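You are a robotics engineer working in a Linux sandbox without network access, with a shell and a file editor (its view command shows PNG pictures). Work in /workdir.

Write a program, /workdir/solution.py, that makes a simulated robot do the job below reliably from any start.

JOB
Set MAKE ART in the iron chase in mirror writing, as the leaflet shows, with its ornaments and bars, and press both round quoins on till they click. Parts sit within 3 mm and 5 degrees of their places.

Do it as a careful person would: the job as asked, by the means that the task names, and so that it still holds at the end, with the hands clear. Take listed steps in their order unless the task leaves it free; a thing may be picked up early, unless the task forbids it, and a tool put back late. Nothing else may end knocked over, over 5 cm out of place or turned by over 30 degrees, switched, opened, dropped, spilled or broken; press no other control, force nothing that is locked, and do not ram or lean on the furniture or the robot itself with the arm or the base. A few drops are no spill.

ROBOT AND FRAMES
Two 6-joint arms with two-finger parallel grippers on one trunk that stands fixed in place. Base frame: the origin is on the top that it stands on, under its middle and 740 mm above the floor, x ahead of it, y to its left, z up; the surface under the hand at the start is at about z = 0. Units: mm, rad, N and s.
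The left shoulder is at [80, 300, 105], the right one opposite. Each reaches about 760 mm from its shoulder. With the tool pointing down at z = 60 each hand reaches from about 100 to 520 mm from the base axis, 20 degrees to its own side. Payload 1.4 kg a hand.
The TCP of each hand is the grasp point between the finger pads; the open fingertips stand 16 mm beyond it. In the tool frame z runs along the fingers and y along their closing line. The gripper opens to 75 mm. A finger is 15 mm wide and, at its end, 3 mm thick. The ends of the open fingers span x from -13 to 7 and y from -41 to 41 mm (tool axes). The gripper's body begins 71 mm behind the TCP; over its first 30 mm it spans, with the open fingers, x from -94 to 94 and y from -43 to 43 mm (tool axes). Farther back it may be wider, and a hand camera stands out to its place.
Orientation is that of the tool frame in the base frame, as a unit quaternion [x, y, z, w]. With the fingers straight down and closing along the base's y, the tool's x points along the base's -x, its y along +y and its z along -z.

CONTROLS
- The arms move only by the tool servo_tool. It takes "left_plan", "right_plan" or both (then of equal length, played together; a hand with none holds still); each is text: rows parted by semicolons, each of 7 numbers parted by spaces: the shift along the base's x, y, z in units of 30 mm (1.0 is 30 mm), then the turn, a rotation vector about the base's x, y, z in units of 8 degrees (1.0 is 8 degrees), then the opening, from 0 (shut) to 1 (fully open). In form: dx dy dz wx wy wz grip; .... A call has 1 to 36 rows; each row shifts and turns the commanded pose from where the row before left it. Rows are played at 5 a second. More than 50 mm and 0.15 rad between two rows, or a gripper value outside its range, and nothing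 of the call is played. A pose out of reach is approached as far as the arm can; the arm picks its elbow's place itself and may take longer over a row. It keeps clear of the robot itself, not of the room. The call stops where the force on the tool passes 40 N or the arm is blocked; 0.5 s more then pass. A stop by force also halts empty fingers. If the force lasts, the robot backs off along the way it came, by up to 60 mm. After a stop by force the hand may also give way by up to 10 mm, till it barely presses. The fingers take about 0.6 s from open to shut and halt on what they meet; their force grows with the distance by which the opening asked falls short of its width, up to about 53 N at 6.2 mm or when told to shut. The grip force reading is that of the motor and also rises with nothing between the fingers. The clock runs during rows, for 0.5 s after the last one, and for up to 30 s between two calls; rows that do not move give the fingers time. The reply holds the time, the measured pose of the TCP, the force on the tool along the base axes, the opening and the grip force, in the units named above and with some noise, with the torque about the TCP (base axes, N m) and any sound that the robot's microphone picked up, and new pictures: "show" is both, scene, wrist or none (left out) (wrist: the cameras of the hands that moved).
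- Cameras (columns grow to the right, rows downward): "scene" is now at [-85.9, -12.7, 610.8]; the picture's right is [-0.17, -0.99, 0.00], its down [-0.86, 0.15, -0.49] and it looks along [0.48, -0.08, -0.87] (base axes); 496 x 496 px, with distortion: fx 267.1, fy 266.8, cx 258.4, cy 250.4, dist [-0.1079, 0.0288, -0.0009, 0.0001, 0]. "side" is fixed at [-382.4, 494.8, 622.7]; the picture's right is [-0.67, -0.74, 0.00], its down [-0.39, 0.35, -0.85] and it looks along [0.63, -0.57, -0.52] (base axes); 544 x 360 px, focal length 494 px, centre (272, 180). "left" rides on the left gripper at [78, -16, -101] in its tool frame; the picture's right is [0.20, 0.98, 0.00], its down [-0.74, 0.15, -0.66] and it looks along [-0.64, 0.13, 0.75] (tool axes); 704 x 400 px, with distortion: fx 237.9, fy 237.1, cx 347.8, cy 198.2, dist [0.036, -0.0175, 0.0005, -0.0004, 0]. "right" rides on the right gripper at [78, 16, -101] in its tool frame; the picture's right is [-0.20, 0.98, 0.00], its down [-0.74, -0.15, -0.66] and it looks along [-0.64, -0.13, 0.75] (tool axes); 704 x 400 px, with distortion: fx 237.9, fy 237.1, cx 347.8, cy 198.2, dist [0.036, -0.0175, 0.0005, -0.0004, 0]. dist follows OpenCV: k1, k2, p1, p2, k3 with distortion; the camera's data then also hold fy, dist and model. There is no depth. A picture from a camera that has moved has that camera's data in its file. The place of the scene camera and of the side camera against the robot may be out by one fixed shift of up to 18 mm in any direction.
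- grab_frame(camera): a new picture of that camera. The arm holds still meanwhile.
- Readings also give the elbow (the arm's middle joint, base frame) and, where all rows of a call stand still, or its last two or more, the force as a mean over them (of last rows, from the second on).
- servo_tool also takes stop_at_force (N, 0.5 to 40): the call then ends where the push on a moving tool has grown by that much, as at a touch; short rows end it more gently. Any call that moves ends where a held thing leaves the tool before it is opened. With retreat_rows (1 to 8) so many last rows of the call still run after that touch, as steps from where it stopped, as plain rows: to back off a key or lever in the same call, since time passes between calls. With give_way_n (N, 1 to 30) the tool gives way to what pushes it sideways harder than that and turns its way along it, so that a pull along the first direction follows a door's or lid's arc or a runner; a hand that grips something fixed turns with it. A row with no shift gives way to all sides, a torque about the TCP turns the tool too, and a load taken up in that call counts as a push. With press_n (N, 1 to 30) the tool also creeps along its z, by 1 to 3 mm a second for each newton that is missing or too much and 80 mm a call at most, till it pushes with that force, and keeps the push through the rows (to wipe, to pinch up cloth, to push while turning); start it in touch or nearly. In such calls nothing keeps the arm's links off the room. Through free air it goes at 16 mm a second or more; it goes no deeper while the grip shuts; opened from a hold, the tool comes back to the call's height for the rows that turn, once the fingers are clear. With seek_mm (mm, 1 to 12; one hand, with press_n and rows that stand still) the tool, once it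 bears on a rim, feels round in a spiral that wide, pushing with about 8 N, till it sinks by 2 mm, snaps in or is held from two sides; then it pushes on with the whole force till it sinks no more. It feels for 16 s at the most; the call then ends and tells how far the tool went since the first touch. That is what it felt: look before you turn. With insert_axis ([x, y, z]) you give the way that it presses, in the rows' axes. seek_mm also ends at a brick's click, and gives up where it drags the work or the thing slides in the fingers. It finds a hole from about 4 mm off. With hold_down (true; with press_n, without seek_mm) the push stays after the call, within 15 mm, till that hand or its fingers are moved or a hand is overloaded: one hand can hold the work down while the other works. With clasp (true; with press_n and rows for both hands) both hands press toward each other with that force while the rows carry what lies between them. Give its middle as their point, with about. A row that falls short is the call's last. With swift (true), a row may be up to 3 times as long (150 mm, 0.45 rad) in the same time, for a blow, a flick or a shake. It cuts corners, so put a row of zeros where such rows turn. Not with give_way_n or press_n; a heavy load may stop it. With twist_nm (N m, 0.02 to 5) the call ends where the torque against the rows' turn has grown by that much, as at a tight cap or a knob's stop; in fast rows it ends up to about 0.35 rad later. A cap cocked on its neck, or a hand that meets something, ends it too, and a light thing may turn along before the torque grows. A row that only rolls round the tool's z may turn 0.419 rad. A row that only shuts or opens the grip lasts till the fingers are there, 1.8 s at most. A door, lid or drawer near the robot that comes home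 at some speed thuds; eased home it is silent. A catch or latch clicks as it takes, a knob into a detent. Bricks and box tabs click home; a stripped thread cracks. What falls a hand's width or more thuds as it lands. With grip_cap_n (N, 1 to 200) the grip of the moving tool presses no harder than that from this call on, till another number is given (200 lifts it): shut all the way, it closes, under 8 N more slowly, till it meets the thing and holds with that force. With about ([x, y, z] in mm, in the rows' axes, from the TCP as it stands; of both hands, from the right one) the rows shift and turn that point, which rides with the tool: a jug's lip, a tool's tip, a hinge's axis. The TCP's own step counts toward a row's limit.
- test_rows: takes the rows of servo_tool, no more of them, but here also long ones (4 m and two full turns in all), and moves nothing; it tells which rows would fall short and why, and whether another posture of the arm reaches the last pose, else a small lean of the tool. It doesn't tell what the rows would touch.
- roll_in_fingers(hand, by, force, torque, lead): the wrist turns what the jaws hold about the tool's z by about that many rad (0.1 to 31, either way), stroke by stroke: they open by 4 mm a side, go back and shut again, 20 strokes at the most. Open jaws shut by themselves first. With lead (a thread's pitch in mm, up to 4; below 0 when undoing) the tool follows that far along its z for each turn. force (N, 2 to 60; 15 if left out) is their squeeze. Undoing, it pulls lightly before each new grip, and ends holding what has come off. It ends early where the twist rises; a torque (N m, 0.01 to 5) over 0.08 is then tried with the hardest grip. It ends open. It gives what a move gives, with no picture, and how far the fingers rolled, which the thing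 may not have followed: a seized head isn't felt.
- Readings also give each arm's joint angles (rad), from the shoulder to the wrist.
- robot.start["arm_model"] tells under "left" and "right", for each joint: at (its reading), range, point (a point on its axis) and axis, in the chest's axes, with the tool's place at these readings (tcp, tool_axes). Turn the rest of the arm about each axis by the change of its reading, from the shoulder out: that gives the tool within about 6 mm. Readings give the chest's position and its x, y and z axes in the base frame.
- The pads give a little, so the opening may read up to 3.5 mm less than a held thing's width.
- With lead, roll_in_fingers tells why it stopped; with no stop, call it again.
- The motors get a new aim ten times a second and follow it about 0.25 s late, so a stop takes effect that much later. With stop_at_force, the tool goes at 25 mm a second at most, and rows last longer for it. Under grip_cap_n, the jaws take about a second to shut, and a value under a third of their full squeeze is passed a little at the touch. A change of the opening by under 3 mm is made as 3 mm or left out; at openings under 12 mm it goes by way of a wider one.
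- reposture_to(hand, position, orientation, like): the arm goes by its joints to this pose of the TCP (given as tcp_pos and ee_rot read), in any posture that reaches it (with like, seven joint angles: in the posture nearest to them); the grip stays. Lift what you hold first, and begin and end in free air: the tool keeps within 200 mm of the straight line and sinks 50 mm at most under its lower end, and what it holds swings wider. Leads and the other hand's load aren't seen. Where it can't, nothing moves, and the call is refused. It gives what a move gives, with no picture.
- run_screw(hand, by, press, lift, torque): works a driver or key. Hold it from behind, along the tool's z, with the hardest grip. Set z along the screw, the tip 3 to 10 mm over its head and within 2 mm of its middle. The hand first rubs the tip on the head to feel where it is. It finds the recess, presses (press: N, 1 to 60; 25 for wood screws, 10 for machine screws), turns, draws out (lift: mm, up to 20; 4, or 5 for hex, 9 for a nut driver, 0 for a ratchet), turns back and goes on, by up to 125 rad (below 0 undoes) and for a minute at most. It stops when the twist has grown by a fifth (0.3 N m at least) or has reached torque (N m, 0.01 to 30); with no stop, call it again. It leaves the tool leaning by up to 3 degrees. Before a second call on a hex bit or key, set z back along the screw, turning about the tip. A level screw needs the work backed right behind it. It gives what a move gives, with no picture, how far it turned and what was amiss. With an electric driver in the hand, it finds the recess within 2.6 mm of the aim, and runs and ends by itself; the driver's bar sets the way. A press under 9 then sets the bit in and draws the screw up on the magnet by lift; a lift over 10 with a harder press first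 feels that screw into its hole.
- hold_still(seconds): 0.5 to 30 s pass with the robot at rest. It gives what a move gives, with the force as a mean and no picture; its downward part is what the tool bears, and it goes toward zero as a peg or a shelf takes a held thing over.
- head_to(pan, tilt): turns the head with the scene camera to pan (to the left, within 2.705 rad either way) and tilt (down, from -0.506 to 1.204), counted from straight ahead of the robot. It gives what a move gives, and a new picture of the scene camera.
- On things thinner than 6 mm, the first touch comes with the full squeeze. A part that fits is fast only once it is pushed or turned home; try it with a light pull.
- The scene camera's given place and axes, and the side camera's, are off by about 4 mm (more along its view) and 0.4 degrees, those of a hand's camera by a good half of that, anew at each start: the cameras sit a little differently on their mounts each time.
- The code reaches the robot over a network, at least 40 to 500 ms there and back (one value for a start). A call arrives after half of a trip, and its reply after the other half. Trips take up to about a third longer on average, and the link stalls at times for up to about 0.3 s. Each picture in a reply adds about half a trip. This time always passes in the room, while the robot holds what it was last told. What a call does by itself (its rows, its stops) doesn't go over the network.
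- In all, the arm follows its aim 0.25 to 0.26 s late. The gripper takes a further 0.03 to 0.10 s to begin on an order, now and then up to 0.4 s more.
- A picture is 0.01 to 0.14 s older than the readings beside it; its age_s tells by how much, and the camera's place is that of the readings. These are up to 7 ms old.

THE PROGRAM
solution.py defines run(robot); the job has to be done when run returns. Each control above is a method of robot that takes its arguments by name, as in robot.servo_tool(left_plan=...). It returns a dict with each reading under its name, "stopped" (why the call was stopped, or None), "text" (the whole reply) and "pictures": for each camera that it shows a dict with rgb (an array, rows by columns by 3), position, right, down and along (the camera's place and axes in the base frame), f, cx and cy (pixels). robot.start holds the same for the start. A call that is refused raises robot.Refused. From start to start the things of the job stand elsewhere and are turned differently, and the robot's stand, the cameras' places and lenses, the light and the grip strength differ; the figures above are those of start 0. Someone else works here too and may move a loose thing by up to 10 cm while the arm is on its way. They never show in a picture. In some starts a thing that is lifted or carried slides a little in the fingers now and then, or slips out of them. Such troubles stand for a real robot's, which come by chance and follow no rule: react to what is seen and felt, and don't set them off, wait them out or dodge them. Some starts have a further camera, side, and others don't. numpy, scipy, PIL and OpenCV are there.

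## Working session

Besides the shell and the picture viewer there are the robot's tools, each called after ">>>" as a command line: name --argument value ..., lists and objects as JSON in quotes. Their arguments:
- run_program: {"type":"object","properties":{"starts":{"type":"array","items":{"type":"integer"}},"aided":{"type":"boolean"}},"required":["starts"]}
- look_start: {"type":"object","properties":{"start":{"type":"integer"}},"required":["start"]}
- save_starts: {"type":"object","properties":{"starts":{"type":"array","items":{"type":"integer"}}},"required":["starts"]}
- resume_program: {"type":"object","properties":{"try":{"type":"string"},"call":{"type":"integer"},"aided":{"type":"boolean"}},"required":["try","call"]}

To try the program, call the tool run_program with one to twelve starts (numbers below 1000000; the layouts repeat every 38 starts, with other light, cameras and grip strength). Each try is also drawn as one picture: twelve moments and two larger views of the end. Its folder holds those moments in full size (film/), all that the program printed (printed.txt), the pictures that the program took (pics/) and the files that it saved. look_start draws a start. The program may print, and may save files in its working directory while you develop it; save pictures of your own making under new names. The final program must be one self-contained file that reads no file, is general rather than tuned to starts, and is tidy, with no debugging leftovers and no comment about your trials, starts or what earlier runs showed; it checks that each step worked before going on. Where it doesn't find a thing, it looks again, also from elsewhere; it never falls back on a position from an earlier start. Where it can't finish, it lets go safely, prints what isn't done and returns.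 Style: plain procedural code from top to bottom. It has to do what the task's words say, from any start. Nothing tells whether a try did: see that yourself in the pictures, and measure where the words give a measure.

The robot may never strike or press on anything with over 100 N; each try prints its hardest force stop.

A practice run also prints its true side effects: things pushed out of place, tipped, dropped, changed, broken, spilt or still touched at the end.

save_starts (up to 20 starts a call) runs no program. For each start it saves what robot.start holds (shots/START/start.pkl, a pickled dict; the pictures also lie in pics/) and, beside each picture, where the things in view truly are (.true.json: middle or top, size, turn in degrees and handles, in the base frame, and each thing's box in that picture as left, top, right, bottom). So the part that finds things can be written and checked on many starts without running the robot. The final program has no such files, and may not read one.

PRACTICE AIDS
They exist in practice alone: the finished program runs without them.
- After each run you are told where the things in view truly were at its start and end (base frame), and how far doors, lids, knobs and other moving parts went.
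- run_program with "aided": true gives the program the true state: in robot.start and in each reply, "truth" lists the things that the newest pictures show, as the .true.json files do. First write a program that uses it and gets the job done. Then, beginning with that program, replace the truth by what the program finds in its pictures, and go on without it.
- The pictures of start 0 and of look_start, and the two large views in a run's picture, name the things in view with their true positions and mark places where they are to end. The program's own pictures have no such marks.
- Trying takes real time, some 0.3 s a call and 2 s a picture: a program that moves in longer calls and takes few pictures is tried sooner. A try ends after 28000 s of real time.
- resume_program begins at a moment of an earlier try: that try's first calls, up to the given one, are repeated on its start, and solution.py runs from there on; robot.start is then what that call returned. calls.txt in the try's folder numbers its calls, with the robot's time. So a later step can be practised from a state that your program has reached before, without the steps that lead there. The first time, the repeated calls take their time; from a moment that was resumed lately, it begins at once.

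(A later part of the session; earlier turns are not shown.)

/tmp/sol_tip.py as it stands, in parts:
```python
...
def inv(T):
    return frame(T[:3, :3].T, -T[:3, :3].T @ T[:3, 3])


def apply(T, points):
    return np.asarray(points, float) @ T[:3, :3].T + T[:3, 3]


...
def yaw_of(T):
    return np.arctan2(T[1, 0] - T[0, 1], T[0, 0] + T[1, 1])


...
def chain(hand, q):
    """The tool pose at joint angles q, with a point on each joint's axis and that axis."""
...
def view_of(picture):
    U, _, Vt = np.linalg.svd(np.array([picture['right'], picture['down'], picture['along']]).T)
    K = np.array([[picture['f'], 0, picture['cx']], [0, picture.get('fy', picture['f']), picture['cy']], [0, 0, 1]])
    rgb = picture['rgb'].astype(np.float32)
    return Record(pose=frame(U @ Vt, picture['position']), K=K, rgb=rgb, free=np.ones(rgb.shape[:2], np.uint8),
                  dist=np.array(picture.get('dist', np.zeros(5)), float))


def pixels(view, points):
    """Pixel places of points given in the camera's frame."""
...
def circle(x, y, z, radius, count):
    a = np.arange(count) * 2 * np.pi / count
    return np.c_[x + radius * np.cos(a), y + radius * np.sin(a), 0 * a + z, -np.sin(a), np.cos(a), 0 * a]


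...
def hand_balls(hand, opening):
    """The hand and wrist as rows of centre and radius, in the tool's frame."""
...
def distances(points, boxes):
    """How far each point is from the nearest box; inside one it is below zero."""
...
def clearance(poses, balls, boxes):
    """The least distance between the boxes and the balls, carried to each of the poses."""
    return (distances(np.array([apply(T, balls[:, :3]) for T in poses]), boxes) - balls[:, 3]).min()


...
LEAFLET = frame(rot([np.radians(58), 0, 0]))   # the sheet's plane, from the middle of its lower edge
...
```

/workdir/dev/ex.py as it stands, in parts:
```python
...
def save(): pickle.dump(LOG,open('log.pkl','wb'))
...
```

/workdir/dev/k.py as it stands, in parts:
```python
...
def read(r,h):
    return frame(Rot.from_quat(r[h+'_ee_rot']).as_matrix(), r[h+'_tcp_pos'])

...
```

```bash
cd /workdir && cat src/87_* src/90_*; cat dev/tip.py dev/main.py dev/hooks.py dev/ed.py
```

```text
# ---------------------------------------------------------------- locking the form

# Where a quoin is aimed, try by try: toward its bar and along it.
AIMS = ((-.5, 0), (-.5, 0), (-1.3, 0), (-.5, 0), (-.5, 1.3), (-.5, -1.3), (.5, 0), (-.5, 0), (-2, 1.5), (-2, -1.5),
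        (-.5, 0), (-.5, 0))
ENTRY = PIN_TOP - FLOOR - 2   # how high over its seat a quoin begins to take the pin


def line_up(job, arm, over):
    """Holds a quoin so that a turn of the shoulder alone takes it to a pose in the chase."""
    settle(job, arm, above(arm, aim_at(job, arm, over), 11), 3., 3.)
    for _ in range(4):
        slacken(job, arm)
        goal = aim_at(job, arm, over)
        for turns in range(4):
            here = true_joints(job, arm)
            if turns == 3 or np.abs(fine_joints(arm.hand, here, goal) - here)[WRIST[:2]].max() < .003:
                break
            creep(job, arm, goal, WRIST, ease_off=False)
        if turns == 0:
            break
    return goal


def press_held(job, arm, seat):
    """Presses the held quoin down harder and harder while it is seen to be on its pin.
    Tells whether it is, and where it lies from its seat along the chase's axes."""
    for force, height in ((8, ENTRY), (26, ENTRY - 2.5), (33, ENTRY - 2.5)):
        aim_at(job, arm, seat)
        off = (inv(job.chase) @ tool_pose(job, arm) @ arm.load.in_hand - seat)[:3, 3]
        trace('say', job, 'quoin', force, off)  #D
        if not job.clicked and (off[2] > height or np.linalg.norm(off[:2]) > 4):
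            return False, off
        if not job.clicked:
            bear(job, arm, arm.load.in_hand[:3, 3], (0, 0, -force))
        if job.clicked:
            break
    return True, off


def set_quoin(job, arm, seat):
    """Lowers a quoin, now here and now there, till it goes onto its pin, and presses it on."""
    part, job.clicked, drift = arm.load, False, np.zeros(2)
    bar, to_bar = ('side bar', np.eye(2)) if seat[0, 3] < -50 else ('long bar', np.eye(2)[::-1])
    go_over(job, arm, job.chase @ seat @ inv(part.in_hand))
    for aim in AIMS @ to_bar:
        trace('say', job, 'peck', aim, drift)  #D
        goal = line_up(job, arm, shift(*(aim - drift), ENTRY) @ seat)
        creep(job, arm, raised(goal, -ENTRY - 3), SHOULDER)
        on_pin, off = press_held(job, arm, seat)
        if on_pin:
            let_go(job, arm, part.width + 10)
            part.seat, part.done = seat, job.clicked
            return
        drift = np.clip(drift + .5 * np.clip(off[:2] - aim, -3, 3), -3, 3)
        creep(job, arm, raised(goal, 11), SHOULDER)
    beside = max((other for other in job.parts if other.kind == bar and other.done), key=lambda other: other.place)
    beside.done, beside.pushes = False, [LENGTHWISE[bar]]
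    arm.troubles.append(ik(arm.hand, goal))
    raise Setback('the quoin does not go onto its pin')


def press_quoin(job, part):
    """Presses with the shut fingers on top of a quoin that hasn't clicked yet."""
    measure(job, part)
    if np.linalg.norm(offset_of(part)[0]) > 4:
        unseat(job, part)
    job.clicked, part.seat = False, seat_of(part.place)
    top = apply(job.chase @ part.seat, (0, 0, SIZE['quoin'][2]))
    ways = [(3 * lean ** 2 + .1 * (arm.hand != job.hand) + strain(job, arm, [pose])[0], arm, pose)
            for arm in job.arms.values() for lean in (0, .2, .4, -.2) for yaw in np.arange(12) * np.pi / 6
            for pose in [tool(top, yaw, lean) @ shift(-2, 0, -16)]]
    for _, arm, pose in sorted(ways, key=lambda way: way[0])[:20]:
        rise(job, use(job, arm.hand))
        arm.asked = 0.
        if can_work_at(job, arm, pose, 45):
            break
    over = inv(job.chase) @ pose
    arm.troubles.append(ik(arm.hand, pose))
    go_over(job, arm, pose, 20)
    keep_chase(job, look(job, arm))
    settle(job, arm, above(arm, job.chase @ over, 12), 1.5)
    creep(job, arm, job.chase @ raised(over, -4))
    for force in (33, 45):
        if not job.clicked:
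            bear(job, arm, (2, 0, 16), (0, 0, -force))
    rise(job, arm)
    part.done = job.clicked
    if not part.done:
        raise Setback('the quoin does not click')


# ---------------------------------------------------------------- the job

def get_bearings(job):
    """Folds the arms in, finds the leaflet and the chase, and learns the arms' errors."""
    if job.furniture: return  #D
    if not find_leaflet(job, [scene_view(job, job.robot.start)]):
        for arm in job.arms.values():
            glide(job, arm, folded(arm, arm.q[0]), 20)
        survey(job, find_leaflet)
    for arm in job.arms.values():
        park(job, arm)
        find_mount(job, arm)
    views = survey(job, lambda job, views: find_chase(job, views) and find_leaflet(job, views))
    sights = [(view, job.chase) for view in views]
    for hand in sorted(HANDS, key=lambda hand: -np.linalg.norm(BASE[hand] - job.chase[:3, 3])):
        sights += calibrate(job, hand)
    signs = [pin_signs(view, chase) for view, chase in sights]
    trace('say', job, 'pins', np.array(signs), 'belief', job.belief[:12] * 1e3, job.belief[12:])  #D
    if sum(signs) < 0:
        job.belief[CHASE] += (0, 0, np.pi)
        job.chase = job.chase @ flat(0, 0, np.pi)
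    for view in views:
        view.pose = camera_pose(view, job.belief)
    find_leaflet(job, views)


def choose(job, number):
    """The part for a place, with the cheapest plan for it that the robot allows."""
    kind = PLACES[number][0]
    for stir in [6.] * 10 + [3.] * 10 + [1.] * 10:
        plans = [(part, plan_for(job, part, seat_of(number))) for part in loose_parts(job, kind)]
        if not any(plan for _, plan in plans):
            break
        part, plan = min(((part, plan) for part, plan in plans if plan), key=lambda pair: pair[1].cost)
        arm, end = use(job, plan.arm.hand), job.chase @ plan.seat if plan.spot is None else plan.spot
        force = 33 if kind == 'quoin' and plan.spot is None else 3
        rise(job, arm)
        if can_work_at(job, arm, part.pose @ plan.grip.pose, 1, stir) and \
                can_work_at(job, arm, end @ plan.grip.pose, force, stir):
            return part, plan
    if not loose_parts(job, kind):
        raise GiveUp('no %s is to be seen' % kind)
    lose(job, loose_parts(job, kind)[0], loose_parts(job, kind)[0].pose, 'found no way to take the %s')


def fetch(job, number):
    """Takes a part to the place with that number, or on the table to where a second grip can."""
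    kind = PLACES[number][0]
    for turn in (0, .9, -.9):
        if not loose_parts(job, kind):
            search_table(job, turn)
    part, plan = choose(job, number)
    trace('say', job, 'PLAN', kind, plan.arm.hand, plan.grip.cost, plan.grip.width, plan.opening, plan.cost, None if plan.spot is None else plan.spot[:2, 3])  #D
    pick(job, part, plan)
    if plan.spot is not None:
        lay_down(job, plan.arm, plan.spot)
    else:
        (set_quoin if kind == 'quoin' else set_in)(job, plan.arm, plan.seat)
        part.place = number


def recover(job):
    """Frees the hand and looks where the trouble was."""
    arm = job.arms[job.hand]
    rise(job, arm)
    if job.chase_lost:
        find_chase_again(job)
    if arm.load is not None:
        put_aside(job, arm)
    set_opening(job, arm, 75)
    if job.lost_at is not None:
        view, job.lost_at = look_at(job, arm, job.lost_at), None
        if view is not None:
            note_parts(job, view)


def check_form(job):
    """Looks at the locked form from several sides. A part that is off its place counts as not done."""
    arm, seated = job.arms[job.hand], [part for part in job.parts if part.done and part.kind != 'quoin']
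    offsets = {part.place: [] for part in seated}
    set_opening(job, arm, 75)
    for x, y, turn in ((-20, 20, -.8), (20, 20, .8), (-40, 0, .8), (40, 0, -.8)):
        view = look_at(job, arm, apply(job.chase, (x, y, 0)), height=95, turn=turn, ahead=.5)
        chase_may_have_moved(job, 3.)
        if view is not None and see_chase(job, view):
            for part in seated:
                there = see_seated(job, view, part, 1.5)
                if there is not None:
                    offsets[part.place].append(np.hstack(offset_of(part)) if there else np.full(3, np.inf))
                part.seat = seat_of(part.place)
    for part in seated:
        if len(offsets[part.place]) > 1:
            x, y, skew = np.percentile(np.abs(offsets[part.place]), 50, axis=0, method='lower')
            trace('say', job, 'check', part.kind, len(offsets[part.place]), np.array([x, y, np.degrees(skew)]))  #D
            part.done = np.hypot(x, y) < 2.7 and skew < .08


def open_places(job):
    filled = [part.place for part in job.parts if part.done]
    return [number for number in range(len(PLACES)) if number not in filled]


def next_step(job):
    """Works on the first open place in the leaflet's order."""
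    number = open_places(job)[0]
    trace('state', job, number, PLACES[number][0])  #D
    part = next((part for part in job.parts if part.place == number), None)
    if part is None:
        fetch(job, number)
    elif part.kind == 'quoin':
        press_quoin(job, part)
    else:
        tighten(job, part)


def set_form(job):
    """Fills the places and checks the form; after a setback it looks anew and goes on."""
    setbacks, shaken = 0, False
    while open_places(job):
        try:
            (recover if shaken else next_step)(job)
            shaken = False
            if not open_places(job):
                check_form(job)
                setbacks += 8
        except (Setback, job.robot.Refused) as trouble:
            print('Trying again:', trouble)
            trace('say', job, 'SETBACK', trouble)  #D
            setbacks, shaken = setbacks + 1, True
        if setbacks > 24 and open_places(job):
            raise GiveUp('too many setbacks')


def stand_back(job):
    """Lays down what is still held, and takes the hands away."""
    for arm in sorted(job.arms.values(), key=lambda arm: arm.hand != job.hand):
        for step in (put_aside, park) if arm.load is not None else (park,):
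            try:
                step(job, arm)
            except (Setback, GiveUp, job.robot.Refused) as trouble:
                print('While clearing the hands:', trouble)
                if arm.load is not None:
                    glide(job, arm, raised(tool_pose(job, arm), -lowest(tool_pose(job, arm), balls_of(arm))))
                    let_go(job, arm, arm.load.width + 10)


def new_job(robot):
    return Record(robot=robot, arms={hand: new_arm(hand, robot.start) for hand in HANDS}, hand='left',
                  belief=np.zeros(21), doubt=np.diag(FIRST_DOUBT ** 2), chase=np.eye(4), parts=[], furniture=[],
                  tins=[], bare=np.zeros(GROUND.shape[:2], bool), lost_at=None, lost_kinds=set(), chase_lost=False,
                  clicked=False)


def run(robot):
    robot = Spy(robot)  #D
    job = new_job(robot)
    job = resumed(job)  #D
    try:
        get_bearings(job)
        set_form(job)
    except (GiveUp, robot.Refused) as trouble:
        print('Stopped:', trouble)
    trace('state', job, 'end')  #D
    stand_back(job)
    for number in open_places(job):
        print('Not done: the %s of place %d' % (PLACES[number][0], number + 1))
    if not open_places(job):
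        print('The form is set and both quoins have clicked.')
    trace('end', job)  #D
def toppling_grips(kind, lie, leans):
    """Ways to hold a part that lies so, with the hand tilted by a first angle where it takes the part and by a
    second where it lays it down. laid is the part's pose then; only grips that turn it toward upright count."""
    grips, count = [], 16 if kind == 'quoin' and lie[2, 2] < -.7 else 4
    for yaw, (first, second) in product(np.arange(count) * 2 * np.pi / count, np.radians(leans)):
        laid = lie if first == second else grounded(kind, rot([0, first - second, 0]) @ rot([0, 0, -yaw]) @ lie[:3, :3])
        pose = inv(lie) @ tool(middle_of(kind, lie), yaw, first) @ shift(1.5, 0, -8)
        for T in (lie, laid):
            pose = inv(T) @ raised(T @ pose, max(0, 3.5 - apply(T @ pose, SHUT)[:, 2].min()))
        cost = (first / .5) ** 2 if first == second else 5 * (np.pi / 2 - abs(first - second)) + (first < 0)
        if first == second or laid[2, 2] < lie[2, 2] - .5:
            grips.append(Record(pose=pose, width=SIZE[kind][np.abs(pose[:3, 1]).argmax()], laid=laid,
                                cost=cost + middle_of(kind, laid)[2] / 10))
    return grips



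LOOSE = loose_parts
def truth_at(kind, where):
    T = [t for t in DEV.truth if NAMES.get(t['name']) == kind]
    t = min(T, key=lambda t: np.linalg.norm(t['centre'][:2] - where[:2]), default=None)
    return t and (t['centre'], t['tilt'])
def set_form(job):
    global loose_parts
    search_table(job, 0)
    random = np.random.default_rng(int(abs(job.chase[0, 3] + job.chase[1, 3])))
    for kind, rolls in (('quoin', 2), ('quoin', 1), (random.choice(['tree', 'diamond']), random.integers(1, 3)), (random.choice(list('MAKERT')), random.integers(1, 3))):
        kind = str(kind)
        try:
            for roll in range(rolls):
                options = []
                for part in LOOSE(job, kind) if roll == 0 else [part]:
                    ways = ways_to_pick(job, part, toppling_grips(kind, lie_of(part), QUARTER_TURNS))[:8]
                    ways = [ways[k] for k in random.permutation(len(ways))[:3]]
                    options += [(plan, part) for way in ways for plan in [plan_relay(job, part, [way], [way], way.grip.laid)] if plan]
                if not options: print('cannot topple', kind); break
                plan, part = min(options, key=lambda o: o[0].cost + 3 * random.random())
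                pick(job, part, plan); lay_down(job, plan.arm, plan.spot)
                set_opening(job, plan.arm, 75)
                for turn in (0, 1.2, -1.2):
                    view = look_at(job, plan.arm, part.pose[:3, 3] * (1, 1, 0), turn=turn)
                    if view is not None: pickle.dump((kind, part.pose, view, vars(job) | dict(robot=None), DEV.truth), open('top_%03d.pkl' % DEV.pics, 'wb'))
                where = part.pose[:3, 3]
                print('toppled', kind, part.pose[2, 2].round(), where.round(), truth_at(kind, where))
            if not options and roll == 0: continue
            lose(job, part, part.pose)
        except Setback as e:
            if 'lost sight' not in str(e): print('setback out', e)
            others = [p for p in job.parts if not toppled(p)]
            recover(job)
        number = [p[0] for p in PLACES].index(kind)
        for attempt in range(10):
            try:
                mine = [p for p in job.parts if p.kind == kind and toppled(p)]
                if not mine and kind not in lacking(job): print('  upright after', attempt); break
                loose_parts = lambda job, kind=None: [p for p in LOOSE(job, kind) if toppled(p)]
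                trace('state', job, number, kind)
                if not mine:
                    print('  searching'); search_table(job, (0, .9, -.9)[attempt % 3]); continue
                part, plan = choose(job, number)
                where = part.pose[:3, 3]
                print('  ', kind, 'up %.0f -> %.1f' % (part.pose[2, 2], plan.spot[2, 2]), 'cost %.1f' % plan.cost, truth_at(kind, where))
                pick(job, part, plan); lay_down(job, plan.arm, plan.spot)
            except Setback as e:
                print('  setback', e); say('SETBACK', e); loose_parts = LOOSE; recover(job)
            except GiveUp as e:
                print('  giveup', e); say('SETBACK GIVEUP', e); break
        loose_parts = LOOSE
def open_places(job): return []
def judge(job): print('tilted:', [(t['name'], t['tilt']) for t in job.robot.head_to(pan=0., tilt=1.1)['truth'] if t['tilt'] > 5 and t['name'] != 'leaflet'])
RESUME = None
def resumed(job):
    return load_job(job.robot, RESUME) if RESUME else job

import pickle, time
np.set_printoptions(suppress=True, linewidth=220, precision=2)
DEV = Record(truths=[], data=[], log=open('trace.txt', 'w'), calls=0, pics=0, views=[], last=None, truth=None, t0=time.time(), t=0)
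def say(*a):
    print('[%d %.0fs]' % (DEV.calls, DEV.t), *[round(x, 2) if isinstance(x, float) else x for x in a], file=DEV.log); DEV.log.flush()
class Spy:
    def __init__(self, robot): self.r = robot; self.start = robot.start; self.Refused = robot.Refused
    def __getattr__(self, name):
        def call(**k):
            reply = getattr(self.r, name)(**k); DEV.calls += 1; DEV.t = reply.get('t', DEV.t); DEV.last = reply
            DEV.pics += len(reply.get('pictures') or {})
            if reply.get('truth'): DEV.truth = reply['truth']; DEV.truths.append((DEV.calls, DEV.pics, reply['truth']))
            extra = [l for l in reply['text'].split('\n') if not l.startswith(('t:', 'taken', 'stops so far', 'left_', 'right_', 'chest', 'head pan', 'left joints allow', 'right joints allow'))]
            if extra: say('TEXT', name, extra)
            return reply
        return call
def trace(what, job, *a):
    if what == 'send':
        arm, r = a; h = arm.hand
        DEV.data.append((h, arm.q, arm.aim, r.get(h + '_mean force'), r[h + '_wrist_force'], r[h + '_ft_torque'], DEV.calls))
        say('  send', h, tool_pose(job, arm)[:3, 3], 'lag', (1e3 * (arm.aim - arm.q)).round(0), 'F', r.get(h + '_mean force'), 'open', r[h + '_opening'], r[h + '_grip_force'])
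    elif what == 'settle': say(' settle', *a[1:])
    elif what == 'travel': say(' travel', a[0].hand, a[1], a[2], len(a[3]))
    elif what == 'look':
        a[1].call = DEV.pics; say(' look #%d' % DEV.pics, a[0].hand if a[0] else 'scene')
    elif what == 'fit':
        view, kind, fit, doubt = a
        say(' fit', kind, 'share', fit.share, fit.count, 'd', fit.twist * [1, 1, 1, 1e3, 1e3, 1e3], 'sd', np.sqrt(np.diag(fit.doubt)) * [1, 1, 1, 1e3, 1e3, 1e3], 'at', fit.pose[:3, 3], np.degrees(yaw_of(fit.pose)))
        DEV.views.append(dict(call=view.call, kind=kind, K=view.K, dist=view.dist, cam=view.pose, pose=fit.pose, share=fit.share, hand=view.arm.hand if view.arm else 'scene'))
    elif what == 'state':
        pickle.dump({k: v for k, v in vars(job).items() if k != 'robot'}, open('state_%04d.pkl' % DEV.calls, 'wb')); say('STATE', *a)
        pickle.dump(DEV.truths, open('truths.pkl', 'wb'))
        pickle.dump(DEV.views, open('views.pkl', 'wb')); open('npics.txt', 'w').write(str(DEV.pics)); pickle.dump(DEV.data, open('data.pkl', 'wb'))
    elif what == 'end':
        if DEV.truth: judge(job)
        open('npics.txt', 'w').write(str(DEV.pics)); pickle.dump(DEV.truths, open('truths.pkl', 'wb'))
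    else: say(*a)
def judge(job):
    T = job.robot.head_to(pan=0., tilt=1.1)['truth']
    C = next((true_pose(t) for t in T if t['name'] == 'iron chase'), None)
    if C is None: return say('JUDGE no chase')
    C = flat(*C[:2, 3], yaw_of(C) + np.pi * (abs(wrap(yaw_of(C) - yaw_of(job.chase))) > 1.5))
    worst, out = 0, []
    for k, place in enumerate(PLACES):
        c = [(np.linalg.norm((inv(C) @ true_pose(t))[:2, 3] - place[1:3]), i) for i, t in enumerate(T) if NAMES.get(t['name']) == place[0]]
        if not c: out.append(place[0] + ' unseen'); continue
        d, i = min(c); t = T[i]; P = inv(C) @ true_pose(t)
        yaw = 0 if place[0] == 'quoin' else np.degrees(wrap(yaw_of(P) - place[3], np.pi if place[0] in HALF_TURN_ALIKE else 2 * np.pi))
        worst = max(worst, d)
        if d > 2.3 or abs(yaw) > 3 or t['tilt'] or t['foot_top_z'][0] != 5: out.append('%s %s yaw %.0f tilt %s z %s' % (place[0], P[:2, 3] - place[1:3], yaw, t['tilt'], t['foot_top_z']))
    say('JUDGE worst', worst, out)
NAMES = {'letter %s block' % k.lower(): k for k in 'MAKERT'}
NAMES.update({'diamond ornament block': 'diamond', 'tree ornament block': 'tree', 'long spacing bar': 'long bar', 'side bar': 'side bar', 'round quoin': 'quoin'})
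def true_pose(t): return flat(t['centre'][0], t['centre'][1], np.radians(t['yaw']))
def load_job(robot, path, more=0):
    job = new_job(robot); vars(job).update(pickle.load(open(path, 'rb'))); DEV.calls = int(path[-8:-4]) + more
    return job
def sub(path, old, new, count=1):
    s=open(path).read(); assert old in s, (path, old); open(path,'w').write(s.replace(old,new,count))
def between(path, a, b, new):
    s=open(path).read(); i=s.index(a); j=s.index(b,i) if b else len(s); open(path,'w').write(s[:i]+new+s[j:])
```

View /workdir/runs/045_start11/pics/349_scene.png

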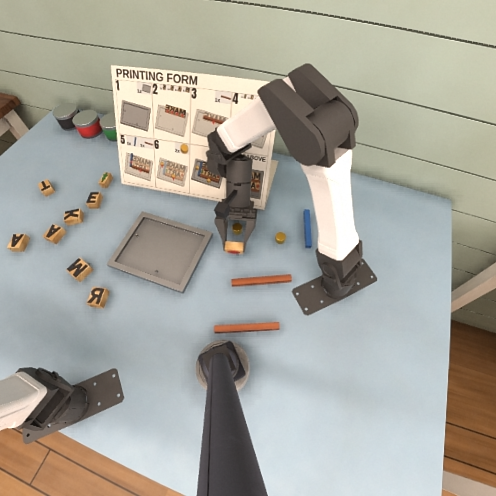

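View /workdir/runs/045_start11/pics/350_side.png

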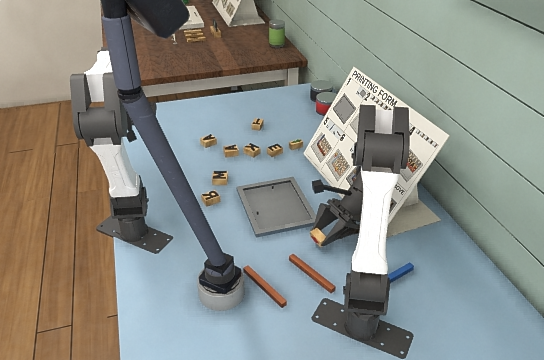

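```bash
cd /workdir && cat dev/lib.py | head -60; ls runs/045_start11 | head -30; ls runs/044_start11 | head -50; grep -n "^\[30[0-6] " runs/044_start11/trace.txt | head -40
```

```text
import pickle,time,glob,sys,json,os
exec(''.join(open(f).read() for f in sorted(glob.glob('/workdir/src/*.py'))))
np.set_printoptions(suppress=True,linewidth=220,precision=2)
def trace(*a): pass
def pic(run,k): return sorted([f for f in glob.glob(f'/workdir/runs/{run}/pics/*.png') if not os.path.basename(f).startswith('000_')],key=lambda f:int(os.path.basename(f).split('_')[0]))[k-1-int(open(f'/workdir/runs/{run}/npics.txt').read())]
def load_view(run,rec):
    f=pic(run,rec['call'])
    rgb=cv2.imread(f)[:,:,::-1].astype(np.float32)
    return Record(pose=rec['cam'],K=rec['K'],dist=rec['dist'],rgb=rgb,free=np.ones(rgb.shape[:2],np.uint8))
def draw(view,items,s=2):
    im=cv2.resize(view.rgb[:,:,::-1].astype(np.uint8),None,fx=s,fy=s,interpolation=cv2.INTER_CUBIC)
    for kind,pose in items:
        T=inv(view.pose)@pose;E=edges_of(kind,inv(T)[:3,3])
        for p in pixels(view,apply(T,E[:,:3])): cv2.circle(im,tuple(np.rint((p+.5)*s-.5).astype(int).tolist()),1,(0,255,0),-1)
    return im
def show(run,calls,s=2,out='/workdir/v/a.png',cols=1,crop=None):
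    V=pickle.load(open(f'/workdir/runs/{run}/views.pkl','rb'));ims=[]
    for c in calls:
        R=[r for r in V if r['call']==c]
        if R: im=draw(load_view(run,R[-1]),[(r['kind'],r['pose']) for r in R],s)
        else: im=cv2.resize(cv2.imread(pic(run,c)),None,fx=s,fy=s,interpolation=cv2.INTER_CUBIC)
        if crop: im=im[int(crop[1]*s):int(crop[3]*s),int(crop[0]*s):int(crop[2]*s)]
        ims.append(cv2.putText(np.ascontiguousarray(im),str(c),(5,22),0,.7,(0,0,255),2))
    H=max(i.shape[0] for i in ims);W=max(i.shape[1] for i in ims)
    ims=[cv2.copyMakeBorder(i,0,H-i.shape[0],0,W-i.shape[1],0) for i in ims]
    while len(ims)%cols: ims.append(ims[0]*0)
    cv2.imwrite(out,np.vstack([np.hstack(ims[i:i+cols]) for i in range(0,len(ims),cols)]))
calls.txt
film
film.png
pics
printed.txt
solution.py
calls.txt
data.pkl
film
film.png
npics.txt
pics
printed.txt
solution.py
state_0111.pkl
state_0126.pkl
state_0132.pkl
state_0186.pkl
state_0278.pkl
state_0309.pkl
state_0378.pkl
state_0396.pkl
top_027.pkl
top_028.pkl
top_029.pkl
top_042.pkl
top_043.pkl
top_044.pkl
top_053.pkl
top_054.pkl
top_055.pkl
top_060.pkl
top_061.pkl
top_062.pkl
top_074.pkl
top_075.pkl
top_076.pkl
trace.txt
truths.pkl
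views.pkl
689:[300 551s] TEXT test_rows ['every row is in reach']
690:[301 553s] TEXT servo_tool ['the right forearm leant on something, up to 13 N']
691:[301 553s]   send right [ 225.7  -130.9    35.84] lag [ -6.  26.  18. -12.   7.  -3.] F [-0.39, 0.8, 2.94] open 41.2 56.0
692:[301 553s]  settle 1 3.23 4.46 True
693:[302 553s] TEXT test_rows ['every row is in reach']
694:[303 555s] TEXT servo_tool ['the right forearm leant on something, up to 5 N']
695:[303 555s]   send right [ 222.17 -131.94   33.62] lag [-7. 32.  8. 10.  4.  5.] F [-2.86, 0.4, 2.84] open 41.2 55.8
696:[303 555s]  settle 2 0.87 2.36 True
697:[304 555s] TEXT test_rows ['every row is in reach']
698:[305 556s] TEXT servo_tool ['the right forearm leant on something, up to 16 N', 'stopped in row 6 (right hand): the arm was blocked; the commanded pose is now the measured one']
699:[305 556s]   send right [ 225.34 -131.4    24.59] lag [0. 0. 0. 0. 0. 0.] F None open 41.2 56.2
700:[306 557s]   send right [ 225.11 -131.34   24.44] lag [ 0.  1. -1.  1. -1.  2.] F [-0.36, 0.32, 0.14] open 41.2 55.8
```

```bash
cd /workdir && python3 -c "
from PIL import Image
a=Image.open('runs/045_start11/pics/349_scene.png').crop((170,60,330,270)).resize((640,840),Image.LANCZOS)
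b=Image.open('runs/045_start11/pics/350_side.png').crop((290,60,450,270)).resize((640,840),Image.LANCZOS)
c=Image.new('RGB',(1280,840)); c.paste(a,(0,0)); c.paste(b,(640,0)); c.save('v/a.png')"
```

```text
(no output)
```

View /workdir/v/a.png

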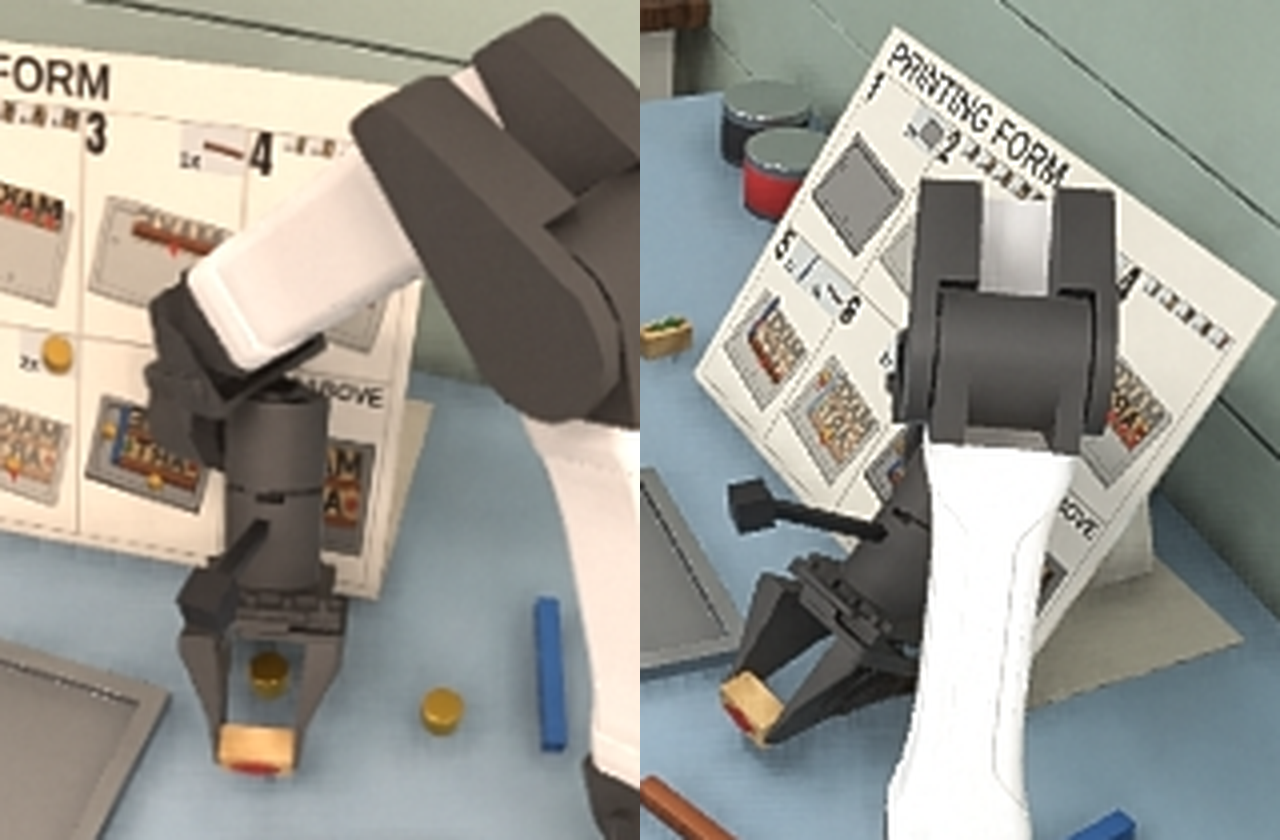

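```bash
cd /workdir && cat > dev/u1.py <<'EOF'
exec(open('/workdir/dev/lib.py').read())
S=pickle.load(open('runs/044_start11/state_0278.pkl','rb')); job=Record(**S)
D=pickle.load(open('runs/044_start11/data.pkl','rb'))
arm=job.arms['right']
into,low,high=job.furniture[0]
P=inv(into)@inv(LEAFLET); print('leaflet model',P[:3,3],np.degrees(yaw_of(P)))
T=pickle.load(open('runs/044_start11/truths.pkl','rb'))
for c,p,t in T[:1]+T[-1:]:
    print(c,[x for x in t if x['name']=='leaflet'])
for h,q,aim,mf,f,tq,call in D:
    if 295<=call<=308:
        qq=q+job.belief[arm.slots]
        G,pts,ax=chain('right',qq)
        print(call,qq,G[:3,3]); print('   joints',[p.round() for p in pts[2:5]], distances(pts[2:5],job.furniture[:1]), 'balls',clearance([G],hand_balls('right',45),job.furniture[:1]))
EOF
python3 dev/u1.py
```

```text
leaflet model [444.58 -89.66  -0.  ] -128.58991220012894
1 [{'name': 'leaflet', 'centre': [525.0, -140.0, 133.0], 'size': [420.0, 193.0, 265.0], 'yaw': -129.0, 'tilt': 0, 'foot_top_z': [0.0, 265.0]}]
400 [{'name': 'leaflet', 'centre': [535.0, -144.0, 133.0], 'size': [420.0, 193.0, 265.0], 'yaw': -128.0, 'tilt': 0, 'foot_top_z': [0.0, 265.0]}]
295 [ 1.17  0.13  0.6  -1.54  0.29  0.26] [189.33 102.07  57.48]
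   joints [array([  81., -251.,  367.]), array([167., -45., 250.]), array([188.,   5., 200.])] [369.97 334.35 320.12] balls 234.63217353047935
298 [ 0.34  0.35  0.42 -0.32  0.47 -0.76] [ 221.33 -133.55   50.83]
   joints [array([ 164., -263.,  353.]), array([ 368., -189.,  225.]), array([ 338., -200.,  158.])] [290.75 111.02  90.04] balls 40.7293612726441
299 [ 0.34  0.35  0.42 -0.32  0.47 -0.76] [ 221.33 -133.55   50.83]
   joints [array([ 164., -263.,  353.]), array([ 368., -189.,  225.]), array([ 338., -200.,  158.])] [290.75 111.02  90.04] balls 40.7293612726441
301 [ 0.35  0.35  0.46 -0.42  0.47 -0.77] [ 226.05 -131.36   35.55]
   joints [array([ 165., -262.,  353.]), array([ 364., -191.,  215.]), array([ 337., -200.,  147.])] [289.62 107.99  84.59] balls 32.325092654000116
303 [ 0.35  0.36  0.47 -0.42  0.47 -0.76] [ 222.25 -132.16   33.33]
   joints [array([ 167., -261.,  352.]), array([ 364., -190.,  211.]), array([ 335., -201.,  143.])] [288.09 106.28  83.63] balls 32.338267782806724
305 [ 0.35  0.39  0.47 -0.45  0.47 -0.76] [ 224.95 -131.17   24.3 ]
   joints [array([ 173., -259.,  349.]), array([ 366., -189.,  203.]), array([ 338., -199.,  135.])] [282.44 101.36  78.49] balls 26.582230538298745
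306 [ 0.35  0.39  0.47 -0.45  0.47 -0.76] [ 224.84 -131.16   24.29]
   joints [array([ 173., -259.,  349.]), array([ 366., -189.,  203.]), array([ 338., -199.,  135.])] [282.56 101.34  78.47] balls 26.688271527965355
307 [ 0.35  0.39  0.47 -0.45  0.47 -0.76] [ 224.75 -131.08   24.19]
   joints [array([ 173., -259.,  349.]), array([ 366., -189.,  203.]), array([ 338., -199.,  135.])] [282.55 101.52  78.62] balls 26.710166004706082
```

```bash
cd /workdir && cat > dev/u2.py <<'EOF'
exec(open('/workdir/dev/lib.py').read())
S=pickle.load(open('runs/044_start11/state_0278.pkl','rb')); job=Record(**S)
arm=job.arms['right']
D=pickle.load(open('runs/044_start11/data.pkl','rb'))
q=[d[1] for d in D if d[-1]==303][0]+job.belief[arm.slots]
G,pts,ax=chain('right',q)
ims=[]
for name,crop in (('349_scene',(170,60,330,270)),('350_side',(290,60,450,270))):
    J=json.load(open('runs/045_start11/pics/%s.json'%name)); 
    J['rgb']=cv2.imread('runs/045_start11/pics/%s.png'%name)[:,:,::-1]
    v=view_of(J); s=4
    im=cv2.resize(J['rgb'][:,:,::-1],None,fx=s,fy=s,interpolation=cv2.INTER_CUBIC)
    def dot(P,c):
        for p in pixels(v,apply(inv(v.pose),np.array(P))): cv2.circle(im,tuple(np.rint((p+.5)*s-.5).astype(int).tolist()),3,c,-1)
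    dot([pts[4]+k*ax[4] for k in range(-100,121,20)],(0,255,0))
    dot([pts[3]+k*ax[3] for k in range(-60,61,20)],(0,0,255))
    dot([pts[4],G[:3,3],pts[2]],(255,0,0))
    ims.append(im[crop[1]*s:crop[3]*s,crop[0]*s:crop[2]*s])
cv2.imwrite('v/a.png',np.hstack(ims))
rows=[]
for d in sorted(glob.glob('runs/03[3-9]_*')+glob.glob('runs/04*')):
    st=sorted(glob.glob(d+'/state_*.pkl'))
    if not st or not os.path.exists(d+'/data.pkl'): continue
    job=Record(**pickle.load(open(st[-1],'rb')))
    if not job.furniture: continue
    D=pickle.load(open(d+'/data.pkl','rb'))
    P=[chain(x[0],x[1]+job.belief[job.arms[x[0]].slots]) for x in D]
    W=np.array([p[1][4] for p in P]); M=np.array([p[1][4]+50*p[2][4] for p in P])
    a=distances(W,job.furniture);b=distances(M,job.furniture)
    print(d,a.min().round(),D[a.argmin()][-1],b.min().round(),D[b.argmin()][-1],(a<115).sum())
EOF
python3 dev/u2.py
```

```text
runs/034_start104 260.0 35 228.0 35 0
runs/034_start105 235.0 51 193.0 51 0
runs/034_start20 72.0 141 47.0 140 8
runs/034_start28 269.0 35 237.0 35 0
runs/034_start38 182.0 83 146.0 83 0
runs/034_start39 218.0 108 175.0 108 0
runs/034_start41 245.0 52 210.0 52 0
runs/034_start52 224.0 139 204.0 139 0
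runs/034_start66 269.0 35 237.0 35 0
runs/034_start67 234.0 50 192.0 50 0
runs/034_start74 261.0 76 226.0 76 0
runs/035_start102 140.0 725 99.0 725 0
runs/035_start112 141.0 671 99.0 671 0
runs/035_start142 149.0 89 108.0 89 0
runs/035_start143 141.0 312 99.0 312 0
runs/035_start181 142.0 320 101.0 320 0
runs/035_start51 179.0 237 143.0 356 0
runs/035_start67 160.0 305 119.0 305 0
runs/035_start76 119.0 342 86.0 342 0
runs/035_start77 138.0 514 108.0 710 0
runs/035_start79 164.0 570 128.0 246 0
runs/035_start90 158.0 854 116.0 854 0
runs/038_start11 128.0 159 83.0 159 0
runs/038_start19 133.0 130 149.0 130 0
runs/038_start32 119.0 194 104.0 194 0
runs/038_start4 151.0 239 118.0 207 0
runs/039_start11 176.0 77 127.0 77 0
runs/039_start19 195.0 58 146.0 58 0
runs/039_start32 163.0 124 123.0 76 0
runs/039_start4 163.0 9 121.0 10 0
runs/040_start19 193.0 240 153.0 3 0
runs/040_start32 173.0 76 124.0 76 0
runs/044_start11 78.0 306 48.0 306 9
runs/044_start16 213.0 91 178.0 121 0
runs/044_start3 118.0 251 72.0 251 0
runs/044_start30 238.0 525 195.0 525 0
```

View /workdir/v/a.png

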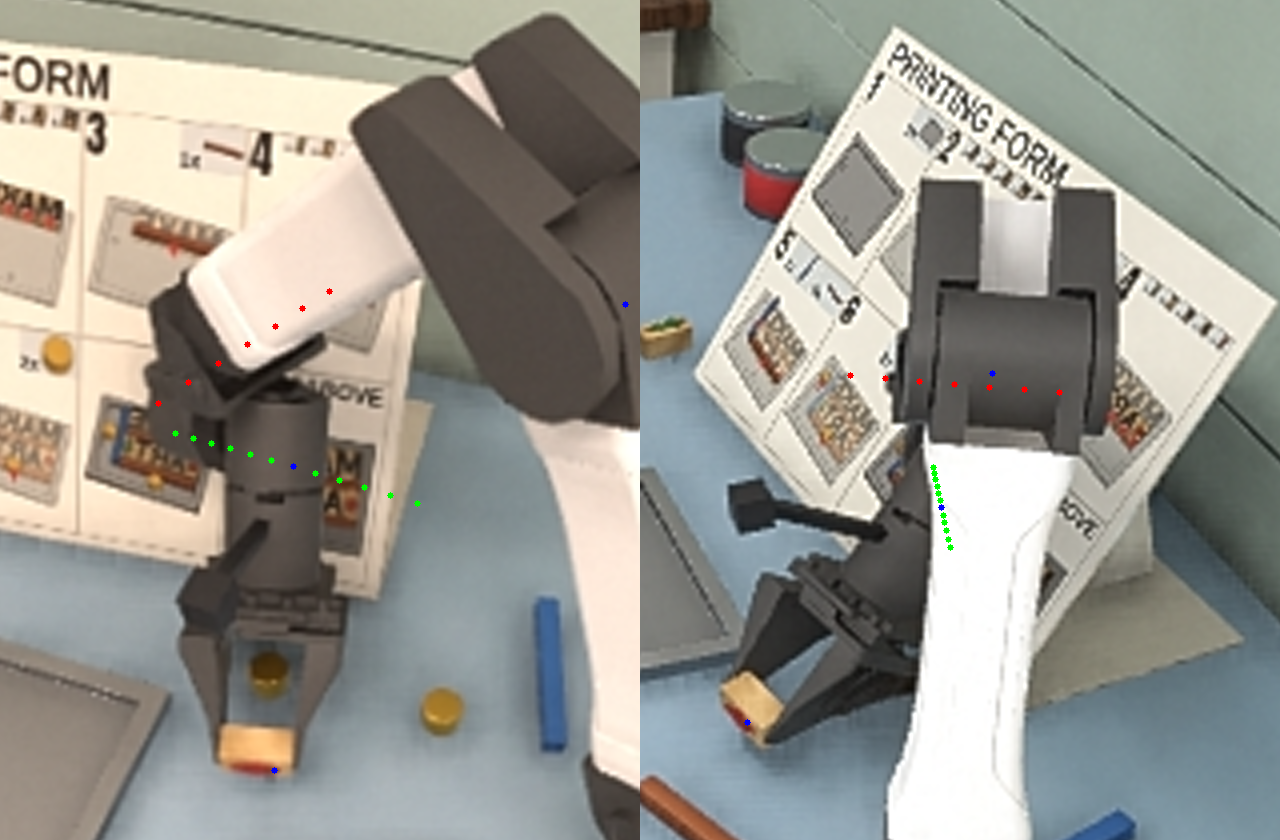

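```bash
cd /workdir && grep -n "SETBACK\|STATE\|PLAN" runs/044_start3/trace.txt | tail -30; cat runs/044_start3/printed.txt | tail -40; ls runs/044_start3/state*
```

```text
366:[162 277s] STATE 12 quoin
381:[169 284s] SETBACK the quoin lies the other way round
383:[170 286s] STATE 12 quoin
440:[196 326s] STATE 12 quoin
499:[222 373s] SETBACK the quoin was stood up and has to be read anew
658:[285 510s] STATE 9 tree
691:[300 540s] STATE 9 tree
728:[314 568s] SETBACK something lies where the tree was to go
743:[323 589s] STATE 9 tree
778:[335 613s] SETBACK something lies where the tree was to go
792:[343 634s] STATE 9 tree
826:[355 658s] SETBACK something lies where the tree was to go
840:[363 678s] STATE 9 tree
870:[373 699s] SETBACK something lies where the tree was to go
885:[382 721s] STATE 9 tree
917:[393 745s] SETBACK something lies where the tree was to go
932:[402 766s] STATE 9 tree
964:[413 789s] SETBACK something lies where the tree was to go
978:[421 809s] STATE 9 tree
1010:[432 832s] SETBACK something lies where the tree was to go
1026:[442 855s] STATE 9 tree
1060:[454 879s] SETBACK something lies where the tree was to go
1074:[462 900s] STATE 9 tree
1107:[474 925s] SETBACK something lies where the tree was to go
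1195:[512 1009s] STATE 8 T
1242:[534 1042s] STATE 8 T
1263:[548 1052s] SETBACK the T lies the other way round
1265:[549 1054s] STATE 8 T
1320:[578 1090s] SETBACK the T was stood up and has to be read anew
1332:[581 1096s] STATE end
   quoin up -1 -> -0.1 cost 7.9 ([256.0, -8.0, 14.0], 164)
   quoin up -0 -> -0.0 cost 8.5 ([258.0, -13.0, 13.0], 84)
  setback the quoin lies the other way round
   quoin up 0 -> 1.0 cost 7.0 ([258.0, -13.0, 13.0], 84)
  setback the quoin lies the other way round
   quoin up 0 -> 0.0 cost 8.5 ([258.0, -13.0, 13.0], 84)
   quoin up -0 -> 1.0 cost 7.6 ([259.0, -3.0, 13.0], 90)
  setback the quoin was stood up and has to be read anew
  upright after 5
  upright after 0
toppled tree 0.0 [392. -31.  10.] ([410.0, -45.0, 10.0], 90)
setback out something lies where the tree was to go
   tree up -0 -> -0.0 cost 8.8 ([431.0, -12.0, 10.0], 90)
   tree up 0 -> 1.0 cost 7.4 ([402.0, -41.0, 10.0], 90)
  setback something lies where the tree was to go
   tree up -0 -> 1.0 cost 7.3 ([434.0, -16.0, 10.0], 90)
  setback something lies where the tree was to go
   tree up -0 -> 1.0 cost 7.3 ([434.0, -15.0, 10.0], 90)
  setback something lies where the tree was to go
   tree up -0 -> 1.0 cost 7.3 ([433.0, -14.0, 10.0], 90)
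  setback something lies where the tree was to go
   tree up 0 -> 1.0 cost 7.3 ([432.0, -16.0, 10.0], 90)
  setback something lies where the tree was to go
   tree up -0 -> 1.0 cost 7.3 ([430.0, -13.0, 10.0], 90)
  setback something lies where the tree was to go
   tree up 0 -> 1.0 cost 7.3 ([432.0, -16.0, 10.0], 90)
  setback something lies where the tree was to go
   tree up -0 -> 1.0 cost 7.3 ([433.0, -15.0, 10.0], 90)
  setback something lies where the tree was to go
   tree up 0 -> 1.0 cost 7.3 ([431.0, -16.0, 10.0], 90)
  setback something lies where the tree was to go
toppled T 0.0 [291. 401.  21.] ([293.0, 403.0, 21.0], 90)
   T up -0 -> -0.0 cost 9.7 ([293.0, 403.0, 21.0], 90)
   T up 0 -> 1.0 cost 7.7 ([262.0, 374.0, 21.0], 90)
  setback the T lies the other way round
   T up 0 -> 1.0 cost 11.4 ([262.0, 374.0, 21.0], 90)
  setback the T was stood up and has to be read anew
  upright after 3
The form is set and both quoins have clicked.
tilted: [('tree ornament block', 90)]
runs/044_start3/state_0134.pkl
runs/044_start3/state_0158.pkl
runs/044_start3/state_0162.pkl
runs/044_start3/state_0170.pkl
runs/044_start3/state_0196.pkl
runs/044_start3/state_0285.pkl
runs/044_start3/state_0300.pkl
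runs/044_start3/state_0323.pkl
runs/044_start3/state_0343.pkl
runs/044_start3/state_0363.pkl
runs/044_start3/state_0382.pkl
runs/044_start3/state_0402.pkl
runs/044_start3/state_0421.pkl
runs/044_start3/state_0442.pkl
runs/044_start3/state_0462.pkl
runs/044_start3/state_0512.pkl
runs/044_start3/state_0534.pkl
runs/044_start3/state_0549.pkl
runs/044_start3/state_0581.pkl
```

```bash
cd /workdir && grep -h " bore \| wood " runs/04[34]_*/trace.txt | awk '{print $3,$4}' | sort | awk '{a[$1]=a[$1]" "$2} END{for(k in a) print k,a[k]}'; cat dev/t2.py dev/t3.py
```

```text
wood  0.27752006 0.30037436 0.3114692 0.31550428 0.31636557 0.32048205 0.3265313 0.32891846 0.3319431 0.33321804 0.33473036 0.41730416 0.87994385 0.9717204 0.97229683 0.9974094 0.9988878 1.0 1.0 1.0 1.0 1.0 1.0 1.0 1.0 1.0 1.0 1.0
bore  0.16179565 0.17172754 0.1833577 0.19378504 0.20705554 0.26229867 0.27643588 0.33286282 0.3384934 0.34739286 0.3792801 0.38783124 0.52897114 0.6263963 0.95668626 0.96666056 0.97462255 0.97504675 0.98160064 0.9821883 0.98390335 0.9847703 0.9884594 0.9888592 0.9893639 0.98999 0.9903129 0.9904724 0.99075264 0.9910663 0.99169946 0.9917382 0.9921558 0.9927725 0.9929122 0.9929213 0.99361 0.99368876 0.9937698 0.9938495 0.99519217 0.9952002 0.9953543 0.9955542 0.99593604 0.9959527 0.9960522 0.9961676 0.99618167 0.99674225 0.9968146 0.9968811 0.99727625 0.9977823 0.99805665 0.99821496 0.99827886 0.9983006 0.99850583 0.99851555 0.99857414 0.99885136 0.9990224 0.9993735 0.9999114 1.0002334 1.0004869 1.0011235 1.0013777 1.0015575 1.0016587 1.0016663 1.001992 1.0021757 1.0027777 1.0028095 1.0033946 1.0034268 1.003779 1.0040604 1.0042735 1.0046118 1.0048549 1.0048903 1.0049872 1.0050464 1.0055355 1.005826 1.0059274 1.0061386 1.0061888 1.0063226 1.006327 1.0064154 1.0065386 1.0066159 1.0066621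 1.0069759 1.0087836 1.0101795 1.0106435 1.0110592 1.0121309 1.0127659 1.0145787 1.0176322 1.0183177 1.0199944 1.0209272 1.021285 1.0220258 1.0234872 1.0248308 1.0252613 1.0253744 1.0263386 1.0286242 1.03648 1.0452412 1.1436118 1.2984517 nan
exec(open('/workdir/dev/lib.py').read())
last=None
for call,pics,truth in pickle.load(open('runs/044_start11/truths.pkl','rb')):
    for t in truth:
        if t['name']=='leaflet' and t['centre']!=last: last=t['centre']; print('leaflet',call,pics,last,t['yaw'])
exec(open('/workdir/dev/lib.py').read())
D=pickle.load(open('runs/044_start11/data.pkl','rb'))
f=[f for f in sorted(glob.glob('runs/044_start11/state_*')) if int(f[-8:-4])<301][-1]
job=Record(**pickle.load(open(f,'rb')))
for h,q,aim,*_,call in D:
    if 294<=call<=307:
        arm=job.arms[h]; T,P,A=chain(h,q+job.belief[arm.slots]); b=hand_balls(h,40)
        d=distances(apply(T,b[:,:3]),job.furniture[:1])-b[:,3]
        print(call,h,T[:3,3].round(),'z',T[:3,2],'leaflet %.0f'%d.min(),b[d.argmin()],'joints',distances(P[2:],job.furniture[:1]).round())
print(inv(job.furniture[0][0]@np.eye(4))@np.array([0,155,0,1]))
```

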